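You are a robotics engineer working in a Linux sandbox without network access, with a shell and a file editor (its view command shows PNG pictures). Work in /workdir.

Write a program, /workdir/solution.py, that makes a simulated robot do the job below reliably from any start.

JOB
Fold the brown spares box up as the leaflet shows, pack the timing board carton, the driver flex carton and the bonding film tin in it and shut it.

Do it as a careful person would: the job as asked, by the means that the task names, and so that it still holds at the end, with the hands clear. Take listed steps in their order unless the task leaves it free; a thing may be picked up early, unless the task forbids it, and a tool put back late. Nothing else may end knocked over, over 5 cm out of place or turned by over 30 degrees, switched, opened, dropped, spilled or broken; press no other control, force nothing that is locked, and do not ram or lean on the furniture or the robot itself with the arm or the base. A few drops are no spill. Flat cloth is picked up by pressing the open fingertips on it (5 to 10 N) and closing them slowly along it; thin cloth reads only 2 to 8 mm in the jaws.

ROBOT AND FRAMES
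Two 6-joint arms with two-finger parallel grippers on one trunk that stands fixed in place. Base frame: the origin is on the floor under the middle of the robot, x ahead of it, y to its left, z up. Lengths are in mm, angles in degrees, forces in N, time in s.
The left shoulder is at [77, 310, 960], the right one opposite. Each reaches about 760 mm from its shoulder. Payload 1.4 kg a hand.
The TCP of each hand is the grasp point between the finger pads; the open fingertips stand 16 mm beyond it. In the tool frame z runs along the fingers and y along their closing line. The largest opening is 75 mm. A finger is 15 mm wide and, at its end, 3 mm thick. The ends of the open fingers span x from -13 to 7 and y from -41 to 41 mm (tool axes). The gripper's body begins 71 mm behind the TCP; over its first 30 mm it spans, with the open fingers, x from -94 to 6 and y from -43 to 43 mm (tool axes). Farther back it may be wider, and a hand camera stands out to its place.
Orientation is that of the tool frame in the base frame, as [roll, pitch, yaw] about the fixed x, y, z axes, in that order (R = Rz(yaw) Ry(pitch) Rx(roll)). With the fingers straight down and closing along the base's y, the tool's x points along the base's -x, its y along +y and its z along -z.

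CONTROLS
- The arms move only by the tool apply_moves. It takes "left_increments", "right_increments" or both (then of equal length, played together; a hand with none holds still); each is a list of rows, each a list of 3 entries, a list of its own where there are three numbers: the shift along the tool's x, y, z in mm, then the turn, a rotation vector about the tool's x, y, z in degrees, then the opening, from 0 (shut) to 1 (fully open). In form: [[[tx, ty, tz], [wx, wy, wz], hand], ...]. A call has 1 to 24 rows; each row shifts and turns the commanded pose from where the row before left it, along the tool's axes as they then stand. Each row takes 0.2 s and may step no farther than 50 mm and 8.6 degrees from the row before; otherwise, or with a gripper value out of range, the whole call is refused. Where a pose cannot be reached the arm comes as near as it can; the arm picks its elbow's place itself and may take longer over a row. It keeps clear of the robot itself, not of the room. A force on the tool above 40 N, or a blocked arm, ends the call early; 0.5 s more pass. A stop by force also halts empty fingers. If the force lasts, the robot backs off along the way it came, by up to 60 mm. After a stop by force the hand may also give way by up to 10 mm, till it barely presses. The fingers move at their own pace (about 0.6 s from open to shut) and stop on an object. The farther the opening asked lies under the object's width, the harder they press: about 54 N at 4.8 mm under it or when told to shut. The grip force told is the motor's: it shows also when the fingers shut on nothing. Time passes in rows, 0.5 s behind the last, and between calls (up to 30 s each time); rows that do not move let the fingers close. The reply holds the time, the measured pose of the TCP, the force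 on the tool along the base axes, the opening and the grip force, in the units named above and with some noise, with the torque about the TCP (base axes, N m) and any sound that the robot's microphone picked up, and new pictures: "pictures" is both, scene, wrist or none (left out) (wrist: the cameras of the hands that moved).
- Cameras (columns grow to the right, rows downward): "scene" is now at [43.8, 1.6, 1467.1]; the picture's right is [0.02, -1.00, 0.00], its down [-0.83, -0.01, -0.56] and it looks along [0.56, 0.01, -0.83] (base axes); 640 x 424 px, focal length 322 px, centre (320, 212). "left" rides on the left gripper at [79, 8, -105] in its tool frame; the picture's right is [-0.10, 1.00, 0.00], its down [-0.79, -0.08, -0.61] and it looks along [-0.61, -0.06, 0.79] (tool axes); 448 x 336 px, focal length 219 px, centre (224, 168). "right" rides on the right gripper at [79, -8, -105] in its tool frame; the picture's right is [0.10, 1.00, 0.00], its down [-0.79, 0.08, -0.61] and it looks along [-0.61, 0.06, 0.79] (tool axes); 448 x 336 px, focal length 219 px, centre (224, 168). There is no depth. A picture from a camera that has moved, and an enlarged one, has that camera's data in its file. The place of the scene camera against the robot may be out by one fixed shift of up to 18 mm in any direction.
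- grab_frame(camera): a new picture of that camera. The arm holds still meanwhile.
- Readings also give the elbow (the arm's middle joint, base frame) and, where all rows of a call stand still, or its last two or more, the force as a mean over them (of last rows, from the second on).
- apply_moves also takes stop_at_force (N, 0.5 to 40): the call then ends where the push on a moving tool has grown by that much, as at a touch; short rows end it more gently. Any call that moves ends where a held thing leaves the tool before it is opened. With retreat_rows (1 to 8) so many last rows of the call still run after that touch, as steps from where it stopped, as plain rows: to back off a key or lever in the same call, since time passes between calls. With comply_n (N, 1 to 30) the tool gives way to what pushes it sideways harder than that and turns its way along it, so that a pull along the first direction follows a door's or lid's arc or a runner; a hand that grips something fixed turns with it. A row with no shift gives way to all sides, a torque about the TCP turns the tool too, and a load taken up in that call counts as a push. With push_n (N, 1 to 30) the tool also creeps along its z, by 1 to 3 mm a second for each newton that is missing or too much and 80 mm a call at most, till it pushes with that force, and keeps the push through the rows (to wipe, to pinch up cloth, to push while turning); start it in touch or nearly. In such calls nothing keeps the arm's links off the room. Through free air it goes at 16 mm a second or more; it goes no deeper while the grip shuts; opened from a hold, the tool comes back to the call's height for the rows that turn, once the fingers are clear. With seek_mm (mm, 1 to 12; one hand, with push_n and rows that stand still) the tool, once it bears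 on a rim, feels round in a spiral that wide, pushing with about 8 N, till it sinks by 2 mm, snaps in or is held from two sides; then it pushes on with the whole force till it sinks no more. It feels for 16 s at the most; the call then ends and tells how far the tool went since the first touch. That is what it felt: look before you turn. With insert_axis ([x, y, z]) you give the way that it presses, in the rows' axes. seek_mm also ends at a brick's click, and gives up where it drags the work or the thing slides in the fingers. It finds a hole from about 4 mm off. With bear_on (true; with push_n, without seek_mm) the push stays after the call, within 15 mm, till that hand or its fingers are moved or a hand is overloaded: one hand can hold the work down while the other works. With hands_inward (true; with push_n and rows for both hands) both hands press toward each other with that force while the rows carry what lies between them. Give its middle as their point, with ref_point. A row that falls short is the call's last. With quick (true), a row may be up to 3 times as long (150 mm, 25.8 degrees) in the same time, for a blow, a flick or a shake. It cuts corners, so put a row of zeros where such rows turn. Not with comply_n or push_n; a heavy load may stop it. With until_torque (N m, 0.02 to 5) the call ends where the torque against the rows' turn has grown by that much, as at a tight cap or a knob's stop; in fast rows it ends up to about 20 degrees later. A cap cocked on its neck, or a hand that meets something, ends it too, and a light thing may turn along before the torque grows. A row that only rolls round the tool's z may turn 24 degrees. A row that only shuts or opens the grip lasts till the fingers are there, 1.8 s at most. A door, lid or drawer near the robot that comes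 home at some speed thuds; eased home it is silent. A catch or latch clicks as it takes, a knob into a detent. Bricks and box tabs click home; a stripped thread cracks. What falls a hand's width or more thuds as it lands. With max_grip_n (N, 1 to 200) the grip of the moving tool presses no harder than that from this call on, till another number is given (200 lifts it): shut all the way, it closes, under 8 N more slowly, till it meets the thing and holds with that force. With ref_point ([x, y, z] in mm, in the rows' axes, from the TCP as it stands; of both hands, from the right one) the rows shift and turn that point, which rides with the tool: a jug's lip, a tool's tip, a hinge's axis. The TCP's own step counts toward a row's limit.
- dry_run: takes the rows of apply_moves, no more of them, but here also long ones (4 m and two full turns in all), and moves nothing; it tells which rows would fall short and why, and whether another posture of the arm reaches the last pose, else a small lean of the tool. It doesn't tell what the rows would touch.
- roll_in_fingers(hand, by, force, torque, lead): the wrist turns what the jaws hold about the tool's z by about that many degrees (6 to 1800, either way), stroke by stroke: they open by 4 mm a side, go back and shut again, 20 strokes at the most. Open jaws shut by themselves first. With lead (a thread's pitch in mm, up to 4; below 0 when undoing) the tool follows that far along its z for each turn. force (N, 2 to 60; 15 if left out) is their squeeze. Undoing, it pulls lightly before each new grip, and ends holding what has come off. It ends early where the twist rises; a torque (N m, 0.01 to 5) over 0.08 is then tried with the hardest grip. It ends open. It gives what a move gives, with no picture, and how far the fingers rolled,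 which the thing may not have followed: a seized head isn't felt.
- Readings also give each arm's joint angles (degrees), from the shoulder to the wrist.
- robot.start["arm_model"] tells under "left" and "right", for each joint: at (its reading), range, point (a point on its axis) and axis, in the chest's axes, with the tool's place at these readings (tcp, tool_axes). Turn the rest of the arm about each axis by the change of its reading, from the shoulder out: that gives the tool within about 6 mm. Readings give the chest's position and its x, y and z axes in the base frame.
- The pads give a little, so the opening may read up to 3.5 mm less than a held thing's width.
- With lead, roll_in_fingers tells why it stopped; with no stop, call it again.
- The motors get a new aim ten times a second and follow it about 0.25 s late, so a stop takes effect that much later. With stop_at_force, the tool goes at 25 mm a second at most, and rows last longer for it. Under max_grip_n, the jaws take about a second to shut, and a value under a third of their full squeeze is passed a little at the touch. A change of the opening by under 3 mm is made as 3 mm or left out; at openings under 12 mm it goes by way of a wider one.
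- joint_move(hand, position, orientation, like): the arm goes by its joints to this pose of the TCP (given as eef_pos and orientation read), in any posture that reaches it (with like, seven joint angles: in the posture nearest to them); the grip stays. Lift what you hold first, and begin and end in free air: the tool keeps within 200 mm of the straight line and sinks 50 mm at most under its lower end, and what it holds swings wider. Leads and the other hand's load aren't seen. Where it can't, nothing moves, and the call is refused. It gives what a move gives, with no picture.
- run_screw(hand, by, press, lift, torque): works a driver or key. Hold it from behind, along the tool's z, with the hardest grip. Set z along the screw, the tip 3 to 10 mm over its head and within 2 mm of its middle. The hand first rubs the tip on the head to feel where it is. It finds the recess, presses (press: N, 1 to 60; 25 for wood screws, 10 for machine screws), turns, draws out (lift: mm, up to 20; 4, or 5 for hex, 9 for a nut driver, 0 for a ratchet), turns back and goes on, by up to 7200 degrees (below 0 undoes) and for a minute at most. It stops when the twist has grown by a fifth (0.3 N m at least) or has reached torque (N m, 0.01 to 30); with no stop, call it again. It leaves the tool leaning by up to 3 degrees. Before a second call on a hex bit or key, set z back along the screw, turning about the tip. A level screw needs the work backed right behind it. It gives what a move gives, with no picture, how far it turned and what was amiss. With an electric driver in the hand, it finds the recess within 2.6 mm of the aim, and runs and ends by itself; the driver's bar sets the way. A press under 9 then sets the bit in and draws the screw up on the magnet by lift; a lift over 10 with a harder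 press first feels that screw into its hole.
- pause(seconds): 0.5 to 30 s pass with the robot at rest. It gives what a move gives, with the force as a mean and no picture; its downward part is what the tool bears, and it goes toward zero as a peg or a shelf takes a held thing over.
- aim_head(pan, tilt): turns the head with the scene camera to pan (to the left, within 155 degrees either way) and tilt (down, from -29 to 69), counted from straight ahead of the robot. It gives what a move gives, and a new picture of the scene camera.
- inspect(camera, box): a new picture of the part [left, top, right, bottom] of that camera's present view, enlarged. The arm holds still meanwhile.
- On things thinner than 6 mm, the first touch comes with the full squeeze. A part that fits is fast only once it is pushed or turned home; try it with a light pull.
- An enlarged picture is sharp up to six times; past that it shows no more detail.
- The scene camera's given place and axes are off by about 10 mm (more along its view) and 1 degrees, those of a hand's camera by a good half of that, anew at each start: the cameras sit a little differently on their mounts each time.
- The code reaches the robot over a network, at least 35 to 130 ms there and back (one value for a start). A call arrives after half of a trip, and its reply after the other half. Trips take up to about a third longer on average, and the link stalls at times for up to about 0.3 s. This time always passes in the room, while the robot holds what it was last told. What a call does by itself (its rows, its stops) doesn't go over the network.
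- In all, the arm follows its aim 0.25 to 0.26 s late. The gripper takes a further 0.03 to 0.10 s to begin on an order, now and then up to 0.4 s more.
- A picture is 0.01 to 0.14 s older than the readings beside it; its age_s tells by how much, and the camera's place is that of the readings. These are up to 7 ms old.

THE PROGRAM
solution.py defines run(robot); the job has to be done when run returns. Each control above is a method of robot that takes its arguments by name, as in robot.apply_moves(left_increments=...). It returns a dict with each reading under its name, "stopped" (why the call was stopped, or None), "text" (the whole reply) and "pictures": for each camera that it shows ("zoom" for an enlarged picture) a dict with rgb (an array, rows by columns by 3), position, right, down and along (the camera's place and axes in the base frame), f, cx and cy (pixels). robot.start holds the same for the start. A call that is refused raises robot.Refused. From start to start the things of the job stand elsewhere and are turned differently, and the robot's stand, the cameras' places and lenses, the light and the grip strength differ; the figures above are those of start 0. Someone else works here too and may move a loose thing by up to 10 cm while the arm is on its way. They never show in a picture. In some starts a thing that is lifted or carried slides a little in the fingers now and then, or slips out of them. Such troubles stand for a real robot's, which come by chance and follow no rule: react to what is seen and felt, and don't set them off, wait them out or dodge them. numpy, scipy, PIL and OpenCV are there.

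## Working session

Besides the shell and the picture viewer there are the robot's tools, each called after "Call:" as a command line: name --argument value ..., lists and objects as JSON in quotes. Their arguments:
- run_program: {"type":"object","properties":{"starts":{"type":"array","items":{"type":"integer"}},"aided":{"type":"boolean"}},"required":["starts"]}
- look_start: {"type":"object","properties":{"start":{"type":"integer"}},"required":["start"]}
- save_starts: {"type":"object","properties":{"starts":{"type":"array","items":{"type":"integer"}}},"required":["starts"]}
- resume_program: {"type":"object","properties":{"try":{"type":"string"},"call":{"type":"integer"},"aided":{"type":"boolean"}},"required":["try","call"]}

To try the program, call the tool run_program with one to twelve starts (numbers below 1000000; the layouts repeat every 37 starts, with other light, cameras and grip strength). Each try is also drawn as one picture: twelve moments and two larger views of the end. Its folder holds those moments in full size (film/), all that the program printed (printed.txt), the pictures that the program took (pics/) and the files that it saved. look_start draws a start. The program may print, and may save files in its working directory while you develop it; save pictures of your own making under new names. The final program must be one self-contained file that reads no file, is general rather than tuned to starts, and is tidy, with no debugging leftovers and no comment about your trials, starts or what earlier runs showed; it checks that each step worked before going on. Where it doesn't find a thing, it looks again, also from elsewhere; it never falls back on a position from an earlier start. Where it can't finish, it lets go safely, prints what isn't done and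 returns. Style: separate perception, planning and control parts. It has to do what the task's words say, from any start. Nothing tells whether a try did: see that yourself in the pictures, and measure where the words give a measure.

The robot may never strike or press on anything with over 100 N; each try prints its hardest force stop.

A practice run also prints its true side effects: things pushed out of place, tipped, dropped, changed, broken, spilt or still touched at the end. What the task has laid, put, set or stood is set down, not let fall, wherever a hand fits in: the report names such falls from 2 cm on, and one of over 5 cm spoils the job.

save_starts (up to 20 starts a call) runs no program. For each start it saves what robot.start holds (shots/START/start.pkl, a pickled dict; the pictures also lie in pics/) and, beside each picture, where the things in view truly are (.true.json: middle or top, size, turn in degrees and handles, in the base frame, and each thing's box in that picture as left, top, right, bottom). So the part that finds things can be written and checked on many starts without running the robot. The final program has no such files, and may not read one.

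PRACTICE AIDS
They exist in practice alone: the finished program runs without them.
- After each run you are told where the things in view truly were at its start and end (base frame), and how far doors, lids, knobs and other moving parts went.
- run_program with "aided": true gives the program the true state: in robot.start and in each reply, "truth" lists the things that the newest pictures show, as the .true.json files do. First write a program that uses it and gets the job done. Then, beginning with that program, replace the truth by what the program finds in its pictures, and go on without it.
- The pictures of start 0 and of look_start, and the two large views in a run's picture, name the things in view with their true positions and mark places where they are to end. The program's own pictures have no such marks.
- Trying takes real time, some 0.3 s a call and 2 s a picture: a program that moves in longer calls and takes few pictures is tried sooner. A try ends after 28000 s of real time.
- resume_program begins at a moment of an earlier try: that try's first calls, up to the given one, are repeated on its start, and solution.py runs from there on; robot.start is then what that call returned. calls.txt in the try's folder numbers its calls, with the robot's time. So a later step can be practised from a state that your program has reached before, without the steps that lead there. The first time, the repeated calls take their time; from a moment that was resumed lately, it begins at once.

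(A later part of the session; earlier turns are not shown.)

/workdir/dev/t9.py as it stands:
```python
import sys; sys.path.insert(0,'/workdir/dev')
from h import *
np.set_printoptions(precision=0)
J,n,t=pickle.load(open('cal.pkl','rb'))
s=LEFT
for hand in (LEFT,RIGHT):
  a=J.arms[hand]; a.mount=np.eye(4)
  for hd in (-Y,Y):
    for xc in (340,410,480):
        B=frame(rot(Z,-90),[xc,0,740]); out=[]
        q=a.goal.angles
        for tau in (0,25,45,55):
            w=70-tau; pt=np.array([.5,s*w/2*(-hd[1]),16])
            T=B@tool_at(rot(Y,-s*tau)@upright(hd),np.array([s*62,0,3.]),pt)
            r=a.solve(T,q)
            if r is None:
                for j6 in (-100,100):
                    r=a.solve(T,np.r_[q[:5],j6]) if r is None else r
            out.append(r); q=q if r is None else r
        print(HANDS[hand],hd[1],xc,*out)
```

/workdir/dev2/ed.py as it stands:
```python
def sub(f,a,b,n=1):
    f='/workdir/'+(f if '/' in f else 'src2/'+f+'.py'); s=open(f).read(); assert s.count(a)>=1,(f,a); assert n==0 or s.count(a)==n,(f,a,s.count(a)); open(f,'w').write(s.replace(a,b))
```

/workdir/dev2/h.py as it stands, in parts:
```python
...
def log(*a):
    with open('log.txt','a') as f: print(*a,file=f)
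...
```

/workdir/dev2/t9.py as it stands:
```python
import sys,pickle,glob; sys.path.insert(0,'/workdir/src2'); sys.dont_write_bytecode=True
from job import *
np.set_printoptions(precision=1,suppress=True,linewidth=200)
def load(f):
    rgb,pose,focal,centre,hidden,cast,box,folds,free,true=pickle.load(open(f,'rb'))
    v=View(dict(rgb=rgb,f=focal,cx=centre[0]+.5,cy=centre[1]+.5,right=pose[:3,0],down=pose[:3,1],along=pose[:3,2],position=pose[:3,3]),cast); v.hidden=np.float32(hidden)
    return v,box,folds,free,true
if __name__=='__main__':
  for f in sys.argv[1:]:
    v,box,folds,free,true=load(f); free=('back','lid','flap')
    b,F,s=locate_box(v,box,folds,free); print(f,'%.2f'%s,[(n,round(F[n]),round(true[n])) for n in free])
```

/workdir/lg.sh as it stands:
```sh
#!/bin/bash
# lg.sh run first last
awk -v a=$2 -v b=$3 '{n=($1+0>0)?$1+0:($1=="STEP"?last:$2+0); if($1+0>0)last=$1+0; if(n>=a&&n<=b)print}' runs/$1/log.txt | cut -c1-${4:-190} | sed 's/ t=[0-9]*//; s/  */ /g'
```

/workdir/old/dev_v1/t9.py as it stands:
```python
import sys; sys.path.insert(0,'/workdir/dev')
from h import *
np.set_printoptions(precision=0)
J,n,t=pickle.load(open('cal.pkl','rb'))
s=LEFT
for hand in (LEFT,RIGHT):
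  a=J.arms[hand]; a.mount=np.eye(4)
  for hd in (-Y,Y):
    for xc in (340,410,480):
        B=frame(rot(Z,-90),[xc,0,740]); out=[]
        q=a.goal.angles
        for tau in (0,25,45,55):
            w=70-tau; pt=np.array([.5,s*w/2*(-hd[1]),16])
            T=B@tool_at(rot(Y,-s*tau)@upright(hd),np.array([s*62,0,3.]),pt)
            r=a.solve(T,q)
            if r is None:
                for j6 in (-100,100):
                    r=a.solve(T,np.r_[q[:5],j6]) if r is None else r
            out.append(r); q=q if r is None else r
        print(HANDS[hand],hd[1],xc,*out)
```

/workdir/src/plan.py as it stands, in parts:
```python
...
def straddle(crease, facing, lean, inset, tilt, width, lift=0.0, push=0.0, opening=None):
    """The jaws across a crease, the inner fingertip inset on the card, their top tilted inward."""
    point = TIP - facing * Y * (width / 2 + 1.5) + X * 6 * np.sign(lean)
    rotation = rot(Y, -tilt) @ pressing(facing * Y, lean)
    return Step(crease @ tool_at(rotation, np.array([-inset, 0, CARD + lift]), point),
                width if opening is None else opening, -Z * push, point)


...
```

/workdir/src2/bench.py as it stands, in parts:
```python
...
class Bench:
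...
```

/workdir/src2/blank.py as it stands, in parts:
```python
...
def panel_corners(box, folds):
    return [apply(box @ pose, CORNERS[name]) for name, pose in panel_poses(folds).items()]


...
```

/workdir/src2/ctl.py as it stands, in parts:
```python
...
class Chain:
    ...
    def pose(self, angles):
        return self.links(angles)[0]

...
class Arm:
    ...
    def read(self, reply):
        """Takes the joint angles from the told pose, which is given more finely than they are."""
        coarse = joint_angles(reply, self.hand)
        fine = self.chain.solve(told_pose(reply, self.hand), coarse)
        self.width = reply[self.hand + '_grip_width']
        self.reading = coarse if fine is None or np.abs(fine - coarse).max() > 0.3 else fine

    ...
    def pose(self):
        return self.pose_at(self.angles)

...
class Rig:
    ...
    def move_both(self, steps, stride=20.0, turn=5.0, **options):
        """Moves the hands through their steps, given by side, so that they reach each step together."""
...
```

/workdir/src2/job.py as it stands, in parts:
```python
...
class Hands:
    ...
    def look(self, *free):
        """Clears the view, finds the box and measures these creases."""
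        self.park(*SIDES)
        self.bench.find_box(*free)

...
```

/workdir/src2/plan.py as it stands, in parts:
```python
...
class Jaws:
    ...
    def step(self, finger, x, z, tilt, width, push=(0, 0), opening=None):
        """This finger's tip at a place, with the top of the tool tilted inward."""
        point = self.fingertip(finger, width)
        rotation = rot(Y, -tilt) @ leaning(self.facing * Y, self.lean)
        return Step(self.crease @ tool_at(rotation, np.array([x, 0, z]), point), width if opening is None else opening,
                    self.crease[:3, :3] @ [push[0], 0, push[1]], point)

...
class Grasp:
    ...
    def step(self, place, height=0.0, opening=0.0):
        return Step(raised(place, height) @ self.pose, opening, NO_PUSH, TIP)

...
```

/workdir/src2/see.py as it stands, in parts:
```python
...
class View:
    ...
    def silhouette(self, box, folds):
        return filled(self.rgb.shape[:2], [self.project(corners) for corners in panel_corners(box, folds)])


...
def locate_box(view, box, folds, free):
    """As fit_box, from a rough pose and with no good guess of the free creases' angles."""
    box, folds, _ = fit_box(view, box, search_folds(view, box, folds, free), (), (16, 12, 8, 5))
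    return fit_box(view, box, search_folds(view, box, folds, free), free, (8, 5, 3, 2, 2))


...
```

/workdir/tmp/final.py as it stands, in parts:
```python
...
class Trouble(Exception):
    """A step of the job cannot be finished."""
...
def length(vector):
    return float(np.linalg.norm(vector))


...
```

```bash
cd /workdir; grep -h "STEP 1[45]" runs/085_start*/log.txt | cut -c1-200; ls runs | grep 085; ./lg.sh 085_start40 445 500 200
```

```text
STEP 14 pack the bonding fil call 400 t=763 (431,-22,-56) Lfe=90 Rfe=90 Ls=91 front=89 top=87 inner=92 Rs=89 Lbe=90 back=29 Rbe=84 Lw=90 Rw=89 flap=50
STEP 15 shut the box call 465 t=864 (422,-72,0) Lfe=90 Rfe=90 Ls=90 front=89 top=89 inner=92 Rs=90 Lbe=89 back=87 Rbe=89 Lw=90 lid=96 Rw=89 flap=82
STEP 14 pack the bonding fil call 423 t=755 (434,-27,-57) Rs=89 Rbe=90 inner=93 top=86 front=89 Rfe=90 Lfe=90 Rw=89 Ls=89 back=30 Lbe=83 Lw=90 flap=50
STEP 15 shut the box call 473 t=837 (432,-74,-2) Rs=89 Rbe=89 inner=90 top=90 front=89 Rfe=90 Lfe=90 Rw=89 Ls=89 back=87 lid=93 Lbe=89 Lw=90 flap=85
STEP 14 pack the bonding fil call 466 t=817 (425,-44,-45) Ls=89 Lbe=87 Rs=89 Rfe=90 Lfe=90 Rbe=90 back=30 Lw=90 front=89 top=85 inner=94 flap=50 Rw=90
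STEP 15 shut the box call 516 t=898 (425,-66,-2) Ls=90 Lbe=89 Rs=90 Rfe=90 Lfe=90 Rbe=90 back=87 Lw=90 front=89 top=86 lid=96 inner=94 flap=82 Rw=90
STEP 14 pack the bonding fil call 450 t=822 (414,-27,-57) Rs=89 Rfe=90 Lfe=90 front=89 top=85 inner=94 Ls=91 Rbe=90 Lbe=87 back=30 Rw=90 Lw=90 flap=50
STEP 15 shut the box call 500 t=905 (420,-75,-1) Rs=90 Rfe=90 Lfe=90 front=89 top=91 inner=90 Ls=91 Rbe=90 Lbe=89 back=87 Rw=90 Lw=90 lid=96 flap=82
STEP 14 pack the bonding fil call 434 t=801 (423,-22,-56) Lfe=90 front=89 Ls=91 Rbe=86 top=85 Rs=89 inner=94 Rw=90 Rfe=90 Lbe=87 back=30 Lw=89 flap=51
STEP 15 shut the box call 486 t=888 (417,-70,-1) Lfe=90 front=89 Ls=91 Rbe=89 top=88 Rs=90 inner=92 Rw=90 Rfe=90 Lbe=89 back=87 lid=96 Lw=89 flap=82
STEP 14 pack the bonding fil call 441 t=777 (420,-20,-56) front=89 top=86 inner=93 Rfe=90 Rs=89 Lfe=90 Ls=90 Rbe=90 back=30 Lbe=87 Rw=90 Lw=90 flap=51
STEP 15 shut the box FAILED call 528 t=931 (420,-65,0) front=89 top=91 inner=89 Rfe=90 Rs=89 Lfe=90 Ls=89 Rbe=89 back=87 Lbe=89 Rw=90 Lw=90 lid=93 flap=85
STEP 14 pack the bonding fil call 414 t=763 (409,-23,-56) Ls=90 Lbe=90 back=31 Lw=90 Lfe=90 Rfe=90 front=89 top=86 Rs=89 inner=93 flap=49 Rbe=87 Rw=89
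STEP 15 shut the box call 462 t=844 (411,-68,0) Ls=90 Lbe=89 back=87 Lw=90 Lfe=90 Rfe=90 lid=96 front=89 top=90 Rs=90 inner=90 flap=82 Rbe=89 Rw=89
STEP 14 pack the bonding fil call 446 t=844 (427,-23,-55) Lfe=90 Ls=92 top=88 front=89 inner=92 Lbe=87 Rfe=90 back=29 Rs=89 Lw=90 Rbe=87 Rw=90 flap=50
STEP 15 shut the box call 498 t=932 (408,-75,-2) Lfe=90 Ls=92 top=93 front=89 inner=87 Lbe=90 Rfe=90 back=87 Rs=90 Lw=90 Rbe=89 lid=96 Rw=90 flap=82
085_start37
085_start38
085_start39
085_start40
085_start41
085_start42
085_start46
085_start50
445 set_down:590 (414,-27,-57) |r [34 -21 5] miss[-1 1 2] F[-1 -1 -1] w58.5
446 set_down:592 (414,-27,-57) |r [34 -22 63] miss[-1 1 0] F[1 0 2] w58.5
447 pack:529 (414,-27,-57) |r [262 -367 207] miss[-0 -4 3] F[-1 -1 -1] w58.5
 LOOK 449 pack:529 share 1.00 [0.9 7.3] 0.8
 ITEM 450 find_item:485 bonding film tin True [0.8 6.8] -0.8 z 752.0 0
STEP 14 pack the bonding fil call 450 (414,-27,-57) Rs=89 Rfe=90 Lfe=90 front=89 top=85 inner=94 Ls=91 Rbe=90 Lbe=87 back=30 Rw=90 Lw=90 flap=50
 ITEM 451 find_item:485 timing board carton True [-1.1 6.5] 0.8 z 752.0 0
 ITEM 452 find_item:485 driver flex carton True [-0.1 7.5] 0.9 z 752.0 0
 ITEM 453 find_item:485 bonding film tin True [0.9 6.8] -0.5 z 752.0 0
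454 take_wall:57 (414,-27,-57) |r [-1 -64 65] miss[-1 1 -1] F[-0 -1 0] w37.7
456 take_wall:58 (414,-27,-57) |r [0 -65 48] miss[0 1 -3] F[0 -2 -1] w28.9
457 take_wall:59 (414,-27,-57) |r [-0 -67 48] miss[-0 -2 -3] F[-0 -1 1] w28.9
458 take_wall:59 (414,-27,-57) |r [-1 -67 50] miss[-1 -2 -1] F[-1 -3 1] w28.9
459 take_wall:60 (414,-27,-57) |r [-2 -68 8] miss[-2 -3 -1] F[-1 -1 -0] w28.9
460 take_wall:61 (412,-28,-57) |r [-2 -68 8] miss[-2 -2 -1] F[-0 0 -1] w8.5
461 carry:80 inner=96 (421,-66,-1) |r [91 -56 8] miss[0 -1 -3] F[2 2 -0] w8.5
462 carry:81 (421,-67,-1) |r [91 -55 9] miss[0 -1 -2] F[1 1 1] w8.5
463 carry:81 (421,-67,-1) |r [92 -55 9] miss[1 -0 -2] F[0 -0 1] w8.5
464 carry:81 (421,-66,-1) |r [91 -55 9] miss[0 -0 -2] F[1 -0 2] w8.5
465 carry:81 (420,-67,-1,tilt 1) |r [91 -56 10] miss[0 -2 -1] F[-0 -1 2] w8.5
 LOOK 467 carry:83 share 0.97 [2. 6.8] 1.0 back 27/29 lid 3/-0 flap 49/50
468 swing_lid_over:630 (420,-67,-1,tilt 1) |l [-2 246 45] miss[-2 -1 -3] F[0 -1 1] w0.0
469 swing_lid_over:632 (420,-67,-1,tilt 1) |l [-1 165 38] miss[-1 -1 -2] F[-1 1 -2] w0.0
470 swing_lid_over:633 Lbe=90 back=91 lid=12 (419,-74,-1,tilt 1) |l [-0 52 97] miss[-0 -2 -2] F[-1 -2 -1] w0.0
471 swing_lid_over:636 (418,-75,-1,tilt 1) |l [-5 51 94] miss[-5 -3 -5] F[1 -3 -2] w63.6
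472 swing_lid_over:638 top=83 lid=17 (421,-67,-1,tilt 1) |r [-3 -73 30] miss[-3 -2 -6] F[0 4 0] w25.2
473 swing_lid_over:639 lid=56 (421,-66,-1) |l [-4 31 72] miss[-4 3 -10] F[1 -2 -2] w63.6 |r [-4 -72 30] miss[-4 -1 -6] F[1 3 0] w25.2
474 swing_lid_over:641 (421,-67,-1) |r [-2 -107 54] miss[-2 -3 -1] F[3 -2 -1] w24.8
475 tuck_flap:647 lid=61 (421,-74,-1) |l [-5 21 68] miss[-5 0 -6] F[3 -1 -2] w61.0 |r [-2 -116 92] miss[-2 -2 -3] F[1 0 2] w21.8
 LOOK 477 tuck_flap:649 share 0.91 [1.2 6.8] 0.8 lid 62/61 flap 50/50
478 tuck_flap:652 (421,-74,-1) |r [1 -93 82] miss[1 -2 -2] F[0 1 -0] w21.8
479 tuck_flap:653 (421,-74,-1) |r [-1 -91 82] miss[-1 0 -1] F[-1 -1 1] w21.8
480 tuck_flap:659 flap=52 (421,-74,-1) |l [-5 35 63] miss[-5 -0 -6] F[1 -2 -4] w61.0 |r [-3 -83 82] miss[-3 -1 -2] F[3 1 1] w21.8
481 tuck_flap:659 flap=66 (421,-74,-1) |l [-5 37 61] miss[-5 -0 -5] F[1 -3 -3] w60.7 |r [-2 -77 75] miss[-2 2 -2] F[-1 2 0] w21.8
482 tuck_flap:659 flap=78 (421,-74,-1) |l [-5 40 59] miss[-5 -0 -5] F[1 -2 -2] w60.7 |r [-2 -71 69] miss[-2 3 -2] F[-1 1 -0] w21.8
483 tuck_flap:659 flap=86 (421,-74,-1) |l [-5 42 58] miss[-5 -0 -5] F[2 -2 -3] w60.7 |r [-2 -67 65] miss[-2 2 -1] F[-1 1 -0] w21.8
484 tuck_flap:659 flap=97 (421,-74,-1) |l [-5 44 56] miss[-5 -1 -5] F[2 -3 -2] w60.7 |r [-2 -60 61] miss[-2 2 -2] F[1 3 -2] w21.8
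485 tuck_flap:659 lid=63 (421,-74,-1) |l [-5 39 57] miss[-4 -1 -6] F[1 -2 -3] w61.0 |r [-2 -61 56] miss[-2 1 -2] F[-1 2 -1] w21.8
486 tuck_flap:659 lid=66 (421,-74,-1) |l [-5 37 57] miss[-5 0 -5] F[2 -3 -4] w61.0 |r [-1 -62 51] miss[-1 0 -2] F[-1 2 0] w21.5
487 tuck_flap:661 inner=97 lid=74 flap=108 (421,-74,-1) |l [-5 36 52] miss[-4 0 -4] F[1 -6 -10] w60.7 |r [-2 -57 32] miss[-2 -3 -5] F[1 6 2] w15.5
488 tuck_flap:663 lid=78 (421,-74,-1) |l [-4 31 53] miss[-4 -0 -1] F[1 -8 -17] w57.7
489 tuck_flap:668 back=87 lid=96 flap=84 (420,-75,-1) |l [-6 23 44] miss[-6 1 -12] F[1 -2 -1] w58.1 |r [-3 -58 79] miss[-3 -1 -3] F[3 1 0] w15.2
490 press_lid:678 (420,-75,-1) |r [-2 -59 51] miss[-2 -2 4] F[-3 -1 -14] w15.2
491 press_lid:681 (420,-75,-1) |l [-13 29 102] miss[-1 2 -4] F[-1 0 1] w57.7
492 press_lid:682 (420,-75,-1) |r [-1 -60 68] miss[-1 -3 -2] F[-0 -0 2] w15.2
493 press_lid:683 (420,-75,-1) |l [-166 508 204] miss[-1 1 -0] F[-0 0 -1] w57.7
494 press_lid:685 (420,-75,-1) |r [1 -64 66] miss[1 -2 0] F[-2 -2 0] w0.0
495 press_lid:687 (420,-75,-1) |r [-1 -62 54] miss[-1 -0 0] F[-0 0 -1] w0.0
496 press_lid:687 top=91 inner=90 flap=82 (420,-75,-1) |r [-1 -61 50] miss[-1 1 2] F[1 -1 -27] w0.0
497 press_lid:688 (420,-75,-1) |r [-2 -61 99] miss[-2 1 1] F[1 1 1] w0.0
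498 shut_box:612 (420,-75,-1) |r [-161 -378 206] miss[0 -5 2] F[-2 1 -0] w0.0
 LOOK 500 shut_box:612 share 0.96 [0.2 7.9] 0.8 back 89/87 lid 94/96 flap 53/82
STEP 15 shut the box call 500 (420,-75,-1) Rs=90 Rfe=90 Lfe=90 front=89 top=91 inner=90 Ls=91 Rbe=90 Lbe=89 back=87 Rw=90 Lw=90 lid=96 flap=82
```

```bash
cd /workdir; python3 - <<'E'
import re,glob
for f in sorted(glob.glob('runs/08[2-5]_start*/log.txt')):
    L=open(f).read().split('\n'); out=[]
    for s in 'LR':
        pk=[int(m) for l in L if ' set_sides:' in l and 'LOOK' not in l for m in re.findall(s+r's=(-?\d+)',l)]
        er=[int(m) for l in L if ' set_sides:' in l and 'LOOK' not in l for m in re.findall(s+r'[fb]e=(-?\d+)',l)]
        st=[l for l in L if l.startswith('STEP 7')]
        if not st: continue
        out.append((max(pk),min(er,default=0),re.findall(s+r'(?:s|fe|be)=(-?\d+)',st[0])))
    print(f[5:16],out)
E
./lg.sh 085_start50 330 400 200 | grep -n -B8 -A4 "attempt" | head -60
```

```text
082_start10 [(148, -33, ['-16', '89', '-17']), (149, -29, ['88', '-13', '-13'])]
082_start11 [(146, -24, ['-11', '88', '-12']), (148, -28, ['-13', '88', '-13'])]
082_start12 [(151, -42, ['-22', '90', '-22']), (146, -24, ['-10', '87', '-10'])]
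082_start13 [(152, -43, ['-23', '91', '-23']), (148, -27, ['-13', '88', '-13'])]
082_start14 [(146, -26, ['-11', '87', '-12']), (146, -27, ['-12', '88', '-12'])]
082_start16 [(148, -27, ['-13', '88', '-13']), (147, -27, ['-13', '88', '-13'])]
082_start18 [(147, -27, ['-13', '88', '-13']), (146, -27, ['-12', '88', '-12'])]
082_start19 [(146, -26, ['-11', '87', '-12']), (146, -23, ['-10', '87', '-10'])]
083_start13 []
083_start14 []
084_start15 [(148, -28, ['-13', '88', '-13']), (145, -20, ['87', '-8', '-9'])]
084_start40 []
084_start50 [(159, -70, ['-38', '95', '-38']), (149, -30, ['-13', '88', '-13'])]
084_start54 [(148, -28, ['-13', '88', '-13']), (147, -28, ['-13', '88', '-13'])]
084_start6/ [(148, -26, ['-12', '87', '-12']), (146, -24, ['-10', '87', '-11'])]
084_start7/ [(152, -44, ['-23', '91', '-23']), (148, -27, ['-13', '88', '-13'])]
084_start8/ [(149, -32, ['-17', '89', '-16']), (148, -30, ['-13', '88', '-13'])]
084_start88 [(146, -24, ['-11', '88', '-12']), (146, -25, ['-12', '88', '-12'])]
085_start37 [(150, -41, ['-20', '90', '-21']), (147, -28, ['-13', '88', '-13'])]
085_start38 [(147, -28, ['-13', '88', '-13']), (146, -27, ['88', '-12', '-12'])]
085_start39 [(147, -30, ['88', '-14', '-14']), (147, -26, ['88', '-13', '-13'])]
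085_start40 [(146, -26, ['-12', '88', '-12']), (150, -39, ['90', '-19', '-20'])]
085_start41 [(151, -38, ['-18', '90', '-18']), (148, -28, ['-13', '88', '-13'])]
085_start42 [(148, -33, ['-16', '89', '-16']), (146, -24, ['-11', '88', '-11'])]
085_start46 [(150, -37, ['90', '-18', '-18']), (149, -31, ['-14', '89', '-15'])]
085_start50 [(151, -45, ['-23', '91', '-23']), (150, -37, ['-18', '90', '-18'])]
25-355 pick:566 (427,-23,-55) |l [-233 230 23] miss[-1 -3 -3] F[-2 -1 -0] w60.0
26-356 pick:566 (427,-23,-55) |l [-231 233 26] miss[0 0 -0] F[0 0 1] w60.0
27-357 pick:567 (427,-23,-55) |l [-231 235 5] miss[0 2 1] F[-0 1 -1] w60.0
28-358 pick:568 (427,-23,-55) |l [-231 234 4] miss[1 1 -0] F[-0 0 0] w60.0
29-359 pick:569 (427,-23,-55) |l [-231 232 3] miss[1 -0 -1] F[1 0 -0] w0.2
30-360 pick:569 (427,-23,-55) |l [-231 232 2] miss[1 -0 -2] F[1 0 -0] w0.2
31-361 back_off:98 (427,-23,-55) |l [-231 232 2] miss[1 -0 -2] F[0 0 -0] w14.2
32-362 back_off:99 (427,-23,-55) |l [-233 234 64] miss[-1 1 0] F[0 1 1] w14.2
33:363 attempt:720 (427,-23,-55) |l [-479 123 203] miss[-2 5 -1] F[-0 -1 0] w14.2
34:364 attempt:720 (427,-23,-55) |l [-479 123 203] miss[-2 5 -1] F[1 -1 -1] w14.2
35: LOOK 366 attempt:720 share 0.89 [9.9 4.9] 0.2
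36- ITEM 367 find_item:485 timing board carton True [5.9 5. ] 1.0 z 749.0 0
37-368 pick:557 (427,-23,-55) |l [-269 175 51] miss[-3 -3 -3] F[1 1 -1] w75.0
38- ITEM 369 pick:558 timing board carton True [6.3 6.4] 0.8 z 749.0 0
39-370 pick:565 (427,-23,-55) |l [-268 176 22] miss[-1 -3 -4] F[-1 -1 0] w63.6
```

```bash
cd /workdir; ./lg.sh 085_start50 346 360 200; grep -n "timing" runs/085_start50/printed.txt | cut -c1-300; grep -A6 -e "--- 35[3-9]" runs/085_start50/text.txt | grep -i "heard\|sound\|---" | head -20; ls runs/085_start50/pics | tail -40 | head -20; ./lg.sh 085_start50 147 172 220
```

```text
346 fold_lid:408 (427,-23,-55) |r [250 -394 205] miss[2 -2 1] F[-0 -1 -0] w26.5
 LOOK 348 fold_lid:408 share 0.86 [9.9 5. ] 0.2 back 28/29 flap 50/50 Rw 91/90 Lw 91/90
STEP 11 fold the back wall a call 348 (427,-23,-55) Lfe=90 Ls=92 top=88 front=89 inner=92 Lbe=87 Rfe=90 back=29 Rs=89 Lw=90 Rbe=87 Rw=90 flap=50
 ITEM 349 find_item:485 timing board carton True [5. 5.6] 0.9 z 749.0 0
350 pick:557 (427,-23,-55) |l [-226 237 75] miss[0 -3 21] F[-1 -1 0] w75.0
351 pick:557 (427,-23,-55) |l [-226 236 52] miss[0 -5 -2] F[1 1 -1] w75.0
 ITEM 352 pick:558 timing board carton True [18.6 6.6] 0.3 z 749.0 0
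353 pick:565 (427,-23,-55) |l [-233 229 23] miss[-1 -4 -3] F[-0 -1 -1] w60.0
354 pick:566 (427,-23,-55) |l [-235 230 22] miss[-3 -3 -4] F[-0 1 -0] w60.0
355 pick:566 (427,-23,-55) |l [-233 230 23] miss[-1 -3 -3] F[-2 -1 -0] w60.0
356 pick:566 (427,-23,-55) |l [-231 233 26] miss[0 0 -0] F[0 0 1] w60.0
357 pick:567 (427,-23,-55) |l [-231 235 5] miss[0 2 1] F[-0 1 -1] w60.0
358 pick:568 (427,-23,-55) |l [-231 234 4] miss[1 1 -0] F[-0 0 0] w60.0
359 pick:569 (427,-23,-55) |l [-231 232 3] miss[1 -0 -1] F[1 0 -0] w0.2
360 pick:569 (427,-23,-55) |l [-231 232 2] miss[1 -0 -2] F[1 0 -0] w0.2
1:While trying to pack the timing board carton: the left hand does not hold the timing board carton.
--- 353
--- 354
--- 355
--- 356
--- 357
--- 358
--- 359
431_zoom.json
431_zoom.png
433_right.json
433_right.png
450_scene.json
450_scene.png
451_zoom.json
451_zoom.png
452_zoom.json
452_zoom.png
453_zoom.json
453_zoom.png
455_right.json
455_right.png
480_scene.json
480_scene.png
481_zoom.json
481_zoom.png
482_zoom.json
482_zoom.png
147 fold_side:185 (365,-2,-90) |l [-46 -3 5] miss[-1 -3 2] F[4 1 -21] w0.0
148 fold_side:186 Rs=24 (365,-2,-90) |r [122 1 2] miss[-7 1 3] F[-5 1 -0] w41.1
149 fold_side:187 Rs=78 (365,-2,-90) |r [97 -0 24] miss[-12 -0 4] F[-5 2 -2] w41.1
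150 fold_side:188 Rfe=-3 Rs=136 Rbe=-3 (365,-2,-90) |r [70 1 22] miss[5 1 2] F[-7 -0 -3] w41.5
151 fold_side:189 Rs=70 (365,-2,-90) |r [118 -2 59] miss[1 -2 -1] F[0 0 1] w40.8
152 fold_side:190 (365,-3,-90) |l [-80 -6 62] miss[-0 -6 -2] F[1 1 1] w0.0
153 fold_side:192 (365,-3,-90) |l [-437 -119 202] miss[-2 -6 -2] F[-0 -1 0] w0.0 |r [444 -115 203] miss[-1 -1 -1] F[0 -1 -1] w40.8
 LOOK 155 fold_side:192 share 0.96 [8.8 4.2] 0.3 Rs 71/70
STEP 6 fold the right side call 155 (365,-3,-90) Ls=69 Rs=70
156 set_sides:227 (365,-3,-90) |l [-126 -4 59] miss[2 -4 -1] F[1 -0 -1] w0.0 |r [128 -2 58] miss[-0 -2 -2] F[-0 -1 -1] w0.0
158 set_sides:228 (365,-3,-90) |l [-124 -3 28] miss[1 -3 -1] F[1 0 -0] w0.0 |r [124 -2 28] miss[-0 -2 -1] F[-1 -1 -1] w0.0
159 set_sides:229 (365,-3,-90) |l [-123 0 28] miss[2 0 -1] F[0 -1 -0] w0.0 |r [125 -2 27] miss[1 -2 -2] F[-1 -0 0] w0.0
160 set_sides:229 (365,-3,-90) |r [124 -1 29] miss[-0 -1 -0] F[-1 2 2] w0.0
161 set_sides:230 Ls=137 Lbe=-3 Rs=137 (366,-3,-90) |l [-67 -4 22] miss[1 -4 -2] F[9 1 -4] w0.0 |r [66 -1 22] miss[-1 -1 -2] F[-9 3 -2] w0.0
162 set_sides:236 Lfe=-11 Ls=142 Lbe=-11 Rfe=-10 Rs=142 Rbe=-10 (366,-3,-90) |l [-65 -2 22] miss[1 -2 1] F[6 1 -15] w0.0 |r [64 -0 21] miss[-1 -0 -0] F[-5 2 -14] w0.0
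163 set_sides:236 Lfe=-18 Ls=145 Lbe=-18 Rfe=-16 Rs=144 Rbe=-16 (366,-4,-90) |l [-64 -2 21] miss[2 -2 -0] F[5 1 -16] w0.0 |r [63 0 20] miss[-2 0 -1] F[-4 2 -14] w0.0
164 set_sides:236 Lfe=-23 Ls=147 Lbe=-23 Rfe=-20 Rs=146 Rbe=-21 (366,-4,-90) |l [-63 -2 20] miss[2 -2 -1] F[5 1 -17] w0.0 |r [63 -0 19] miss[-3 -0 -2] F[-4 1 -14] w0.0
165 set_sides:236 Lfe=-28 Ls=149 Lbe=-28 Rfe=-25 Rs=148 Rbe=-25 (366,-4,-90) |l [-63 -2 19] miss[3 -2 -2] F[6 1 -18] w0.0 |r [62 0 19] miss[-3 0 -2] F[-4 2 -16] w0.0
166 set_sides:236 Lfe=-32 Lbe=-32 Rfe=-29 Rbe=-29 (366,-4,-90) |l [-62 -2 19] miss[3 -2 -2] F[4 1 -20] w0.0 |r [62 0 18] miss[-4 0 -3] F[-4 2 -19] w0.0
167 set_sides:236 Lfe=-37 Ls=151 Lbe=-37 Rfe=-32 Rs=150 Rbe=-33 (366,-4,-90) |l [-62 -2 18] miss[3 -2 -3] F[5 1 -19] w0.0 |r [61 0 18] miss[-4 0 -3] F[-3 1 -19] w0.0
168 set_sides:236 Lfe=-42 Lbe=-42 Rfe=-35 Rbe=-36 (366,-4,-90) |l [-62 -2 17] miss[3 -2 -4] F[5 2 -15] w0.0 |r [62 0 17] miss[-4 0 -4] F[-5 1 -14] w0.0
169 set_sides:236 Lfe=-44 Lbe=-45 Rfe=-37 Rbe=-37 (366,-4,-90) |l [-61 -2 17] miss[4 -2 -4] F[6 0 -11] w0.0 |r [61 -0 17] miss[-4 -0 -4] F[-5 1 -11] w0.0
170 set_sides:236 (366,-4,-90) |l [-61 -2 16] miss[4 -2 -5] F[6 -1 -10] w0.0 |r [62 -0 16] miss[-4 -0 -4] F[-6 1 -9] w0.0
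171 set_sides:236 (366,-4,-90) |l [-62 -3 16] miss[4 -3 -5] F[8 -1 -5] w0.0 |r [62 -0 17] miss[-4 -0 -4] F[-5 0 -6] w0.0
172 set_sides:236 (366,-4,-90) |l [-62 -3 16] miss[4 -3 -5] F[8 0 -5] w0.0 |r [62 -0 17] miss[-4 -0 -4] F[-5 0 -6] w0.0
```

```bash
cd /workdir/dev2; python3 - <<'E'
from ed import sub
sub('bench','''    def resting_place(self, place):''','''    def card_astray(self):
        """The area of the card that shows just outside the outline that the box is thought to have."""
        view = self.close_view(self.box, self.folds)
        pixel = length(self.box[:3, 3] - view.pose[:3, 3]) / view.focal
        away = pixel * ndimage.distance_transform_edt(view.silhouette(self.box, self.folds) == 0)
        return pixel ** 2 * (view.card * (1 - view.hidden))[(away > 3) & (away < 30)].sum()

    def resting_place(self, place):''')
sub('bench','''        close = self.rig.close_view(np.vstack(panel_corners(box, folds)), 35)
        box, folds, share = locate_box(close, box, folds, free)
        if share < 0.35:
            raise Trouble('the box does not look as it should')
        return box, folds
''','''        box, folds, share = locate_box(self.close_view(box, folds), box, folds, free)
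        if share < 0.35:
            raise Trouble('the box does not look as it should')
        return box, folds

    def close_view(self, box, folds):
        return self.rig.close_view(np.vstack(panel_corners(box, folds)), 35)
''')
sub('job','''    hands.look('back', 'lid', 'flap')
    if bench.folds['back'] + bench.folds['lid'] < 173 or bench.folds['flap'] < 35:
''','''    hands.look('back', 'lid')
    if bench.folds['back'] + bench.folds['lid'] < 173 or bench.card_astray() > 400:
''')
sub('job','''    rig.move_both({LEFT: [straddle(81, 14, 2), straddle(81, 6, 0), straddle(81, 2.5, 0)],
                   RIGHT: [horn((-12, 52), 2, -20, 17), horn((2, 78), 0, -20, 17), front.step(0, -12, 82, -8, 16)]}, stride=8)
''','''    rig.move_both({LEFT: [straddle(81, on_lid, push) for on_lid, push in ((10, 3), (10, 2), (6, 0), (2.5, 0))],
                   RIGHT: [horn((-15, 40), 3, -20, 17), horn((-12, 52), 2, -20, 17), horn((2, 78), 0, -20, 17),
                           front.step(0, -12, 82, -8, 16)]}, stride=8)
''')
E
cat > t14.py <<'E'
from t9 import *
import re,os
for d in sorted(glob.glob('/workdir/runs/0[78][0-9]_start*')):
    if not os.path.exists(d+'/log.txt'): continue
    m=re.findall(r'LOOK (\d+) shut_box:\d+',open(d+'/log.txt').read())
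    if not m or not os.path.exists(f'{d}/fit_{int(m[0]):03d}.pkl'): continue
    try: v,box,folds,free,true=load(f'{d}/fit_{int(m[0]):03d}.pkl')
    except Exception as e: continue
    b,F,s=locate_box(v,box,dict(SHUT),('back','lid'))
    B=Bench(None); B.box,B.folds=b,F; B.close_view=lambda *a:v
    print(d[14:],'%.2f'%s,[(round(F[n]),round(true.get(n,0))) for n in ('back','lid','flap')],round(B.card_astray()))
E
python3 t14.py
```

```text
070_start0 0.67 [(87, 87), (98, 92), (88, 88)] 0
070_start18 0.93 [(86, 87), (92, 93), (88, 87)] 0
071_start15 0.81 [(51, 74), (49, 60), (88, 36)] 312
076_start15 0.87 [(87, 87), (92, 93), (88, 87)] 0
077_start3 0.59 [(78, 50), (8, 36), (88, 58)] 3605
077_start4 0.77 [(53, 75), (49, 60), (88, 103)] 1
077_start6 0.65 [(87, 87), (92, 92), (88, 88)] 0
077_start7 0.71 [(91, 87), (90, 92), (88, 88)] 171
077_start8 0.77 [(87, 87), (92, 92), (88, 87)] 0
078_start15 0.69 [(90, 87), (90, 94), (88, 85)] 0
079_start0 0.67 [(87, 87), (92, 94), (88, 86)] 0
079_start1 0.78 [(87, 87), (92, 93), (88, 87)] 0
079_start17 0.76 [(89, 87), (90, 93), (88, 87)] 0
079_start2 0.95 [(87, 87), (91, 96), (88, 84)] 0
079_start3 0.66 [(87, 87), (92, 89), (88, 88)] 0
079_start4 0.62 [(91, 87), (90, 94), (88, 85)] 0
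079_start5 0.91 [(87, 87), (92, 94), (88, 86)] 0
079_start9 0.98 [(87, 87), (96, 92), (88, 87)] 0
080_start15 0.86 [(87, 87), (92, 94), (88, 86)] 0
081_start15 0.67 [(90, 87), (90, 94), (88, 84)] 0
082_start10 0.66 [(88, 87), (92, 96), (88, 82)] 0
082_start11 0.99 [(87, 87), (92, 93), (88, 85)] 0
082_start12 0.85 [(87, 87), (90, 95), (88, 82)] 0
082_start13 0.68 [(87, 87), (92, 94), (88, 84)] 0
082_start14 0.98 [(87, 87), (91, 93), (88, 85)] 0
082_start16 0.84 [(88, 87), (92, 94), (88, 84)] 0
082_start18 0.94 [(87, 87), (90, 94), (88, 84)] 0
082_start19 0.91 [(88, 87), (90, 93), (88, 85)] 0
084_start15 0.62 [(91, 87), (90, 94), (88, 84)] 7
084_start54 0.85 [(87, 87), (92, 93), (88, 85)] 0
084_start6 0.60 [(87, 87), (86, 94), (88, 84)] 81
084_start7 0.71 [(90, 87), (90, 94), (88, 84)] 37
084_start8 0.73 [(87, 87), (92, 93), (88, 85)] 0
084_start88 0.68 [(87, 87), (98, 93), (88, 85)] 0
085_start37 0.96 [(87, 87), (92, 96), (88, 82)] 0
085_start38 0.73 [(90, 87), (96, 93), (88, 85)] 1
085_start39 0.96 [(87, 87), (96, 96), (88, 82)] 0
085_start40 0.91 [(88, 87), (90, 96), (88, 82)] 0
085_start41 0.94 [(88, 87), (92, 96), (88, 82)] 0
085_start42 0.72 [(90, 87), (90, 93), (88, 85)] 1
085_start46 0.74 [(91, 87), (90, 96), (88, 82)] 125
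085_start50 0.61 [(90, 87), (90, 96), (88, 82)] 76
```

```bash
cd /workdir/dev2; sed -i "s/bench.folds\['lid'\] < 173/bench.folds['lid'] < 171/" ../src2/job.py; cat > t15.py <<'E'
from t9 import *
import re,os
ims=[]
for d in ('084_start6','085_start50','085_start46','077_start7'):
    d='/workdir/runs/'+d
    m=re.findall(r'LOOK (\d+) shut_box:\d+',open(d+'/log.txt').read())
    v,box,folds,free,true=load(f'{d}/fit_{int(m[0]):03d}.pkl')
    b,F,s=locate_box(v,box,dict(SHUT),('back','lid'))
    im=v.rgb.copy(); c,_=cv2.findContours(np.uint8(v.silhouette(b,F)),cv2.RETR_LIST,cv2.CHAIN_APPROX_NONE); cv2.drawContours(im,c,-1,(0,255,255),1); ims.append(im[:,130:510,::-1])
cv2.imwrite('../tmp/a.png',np.hstack(ims))
E
python3 t15.py
```

```text
(no output)
```

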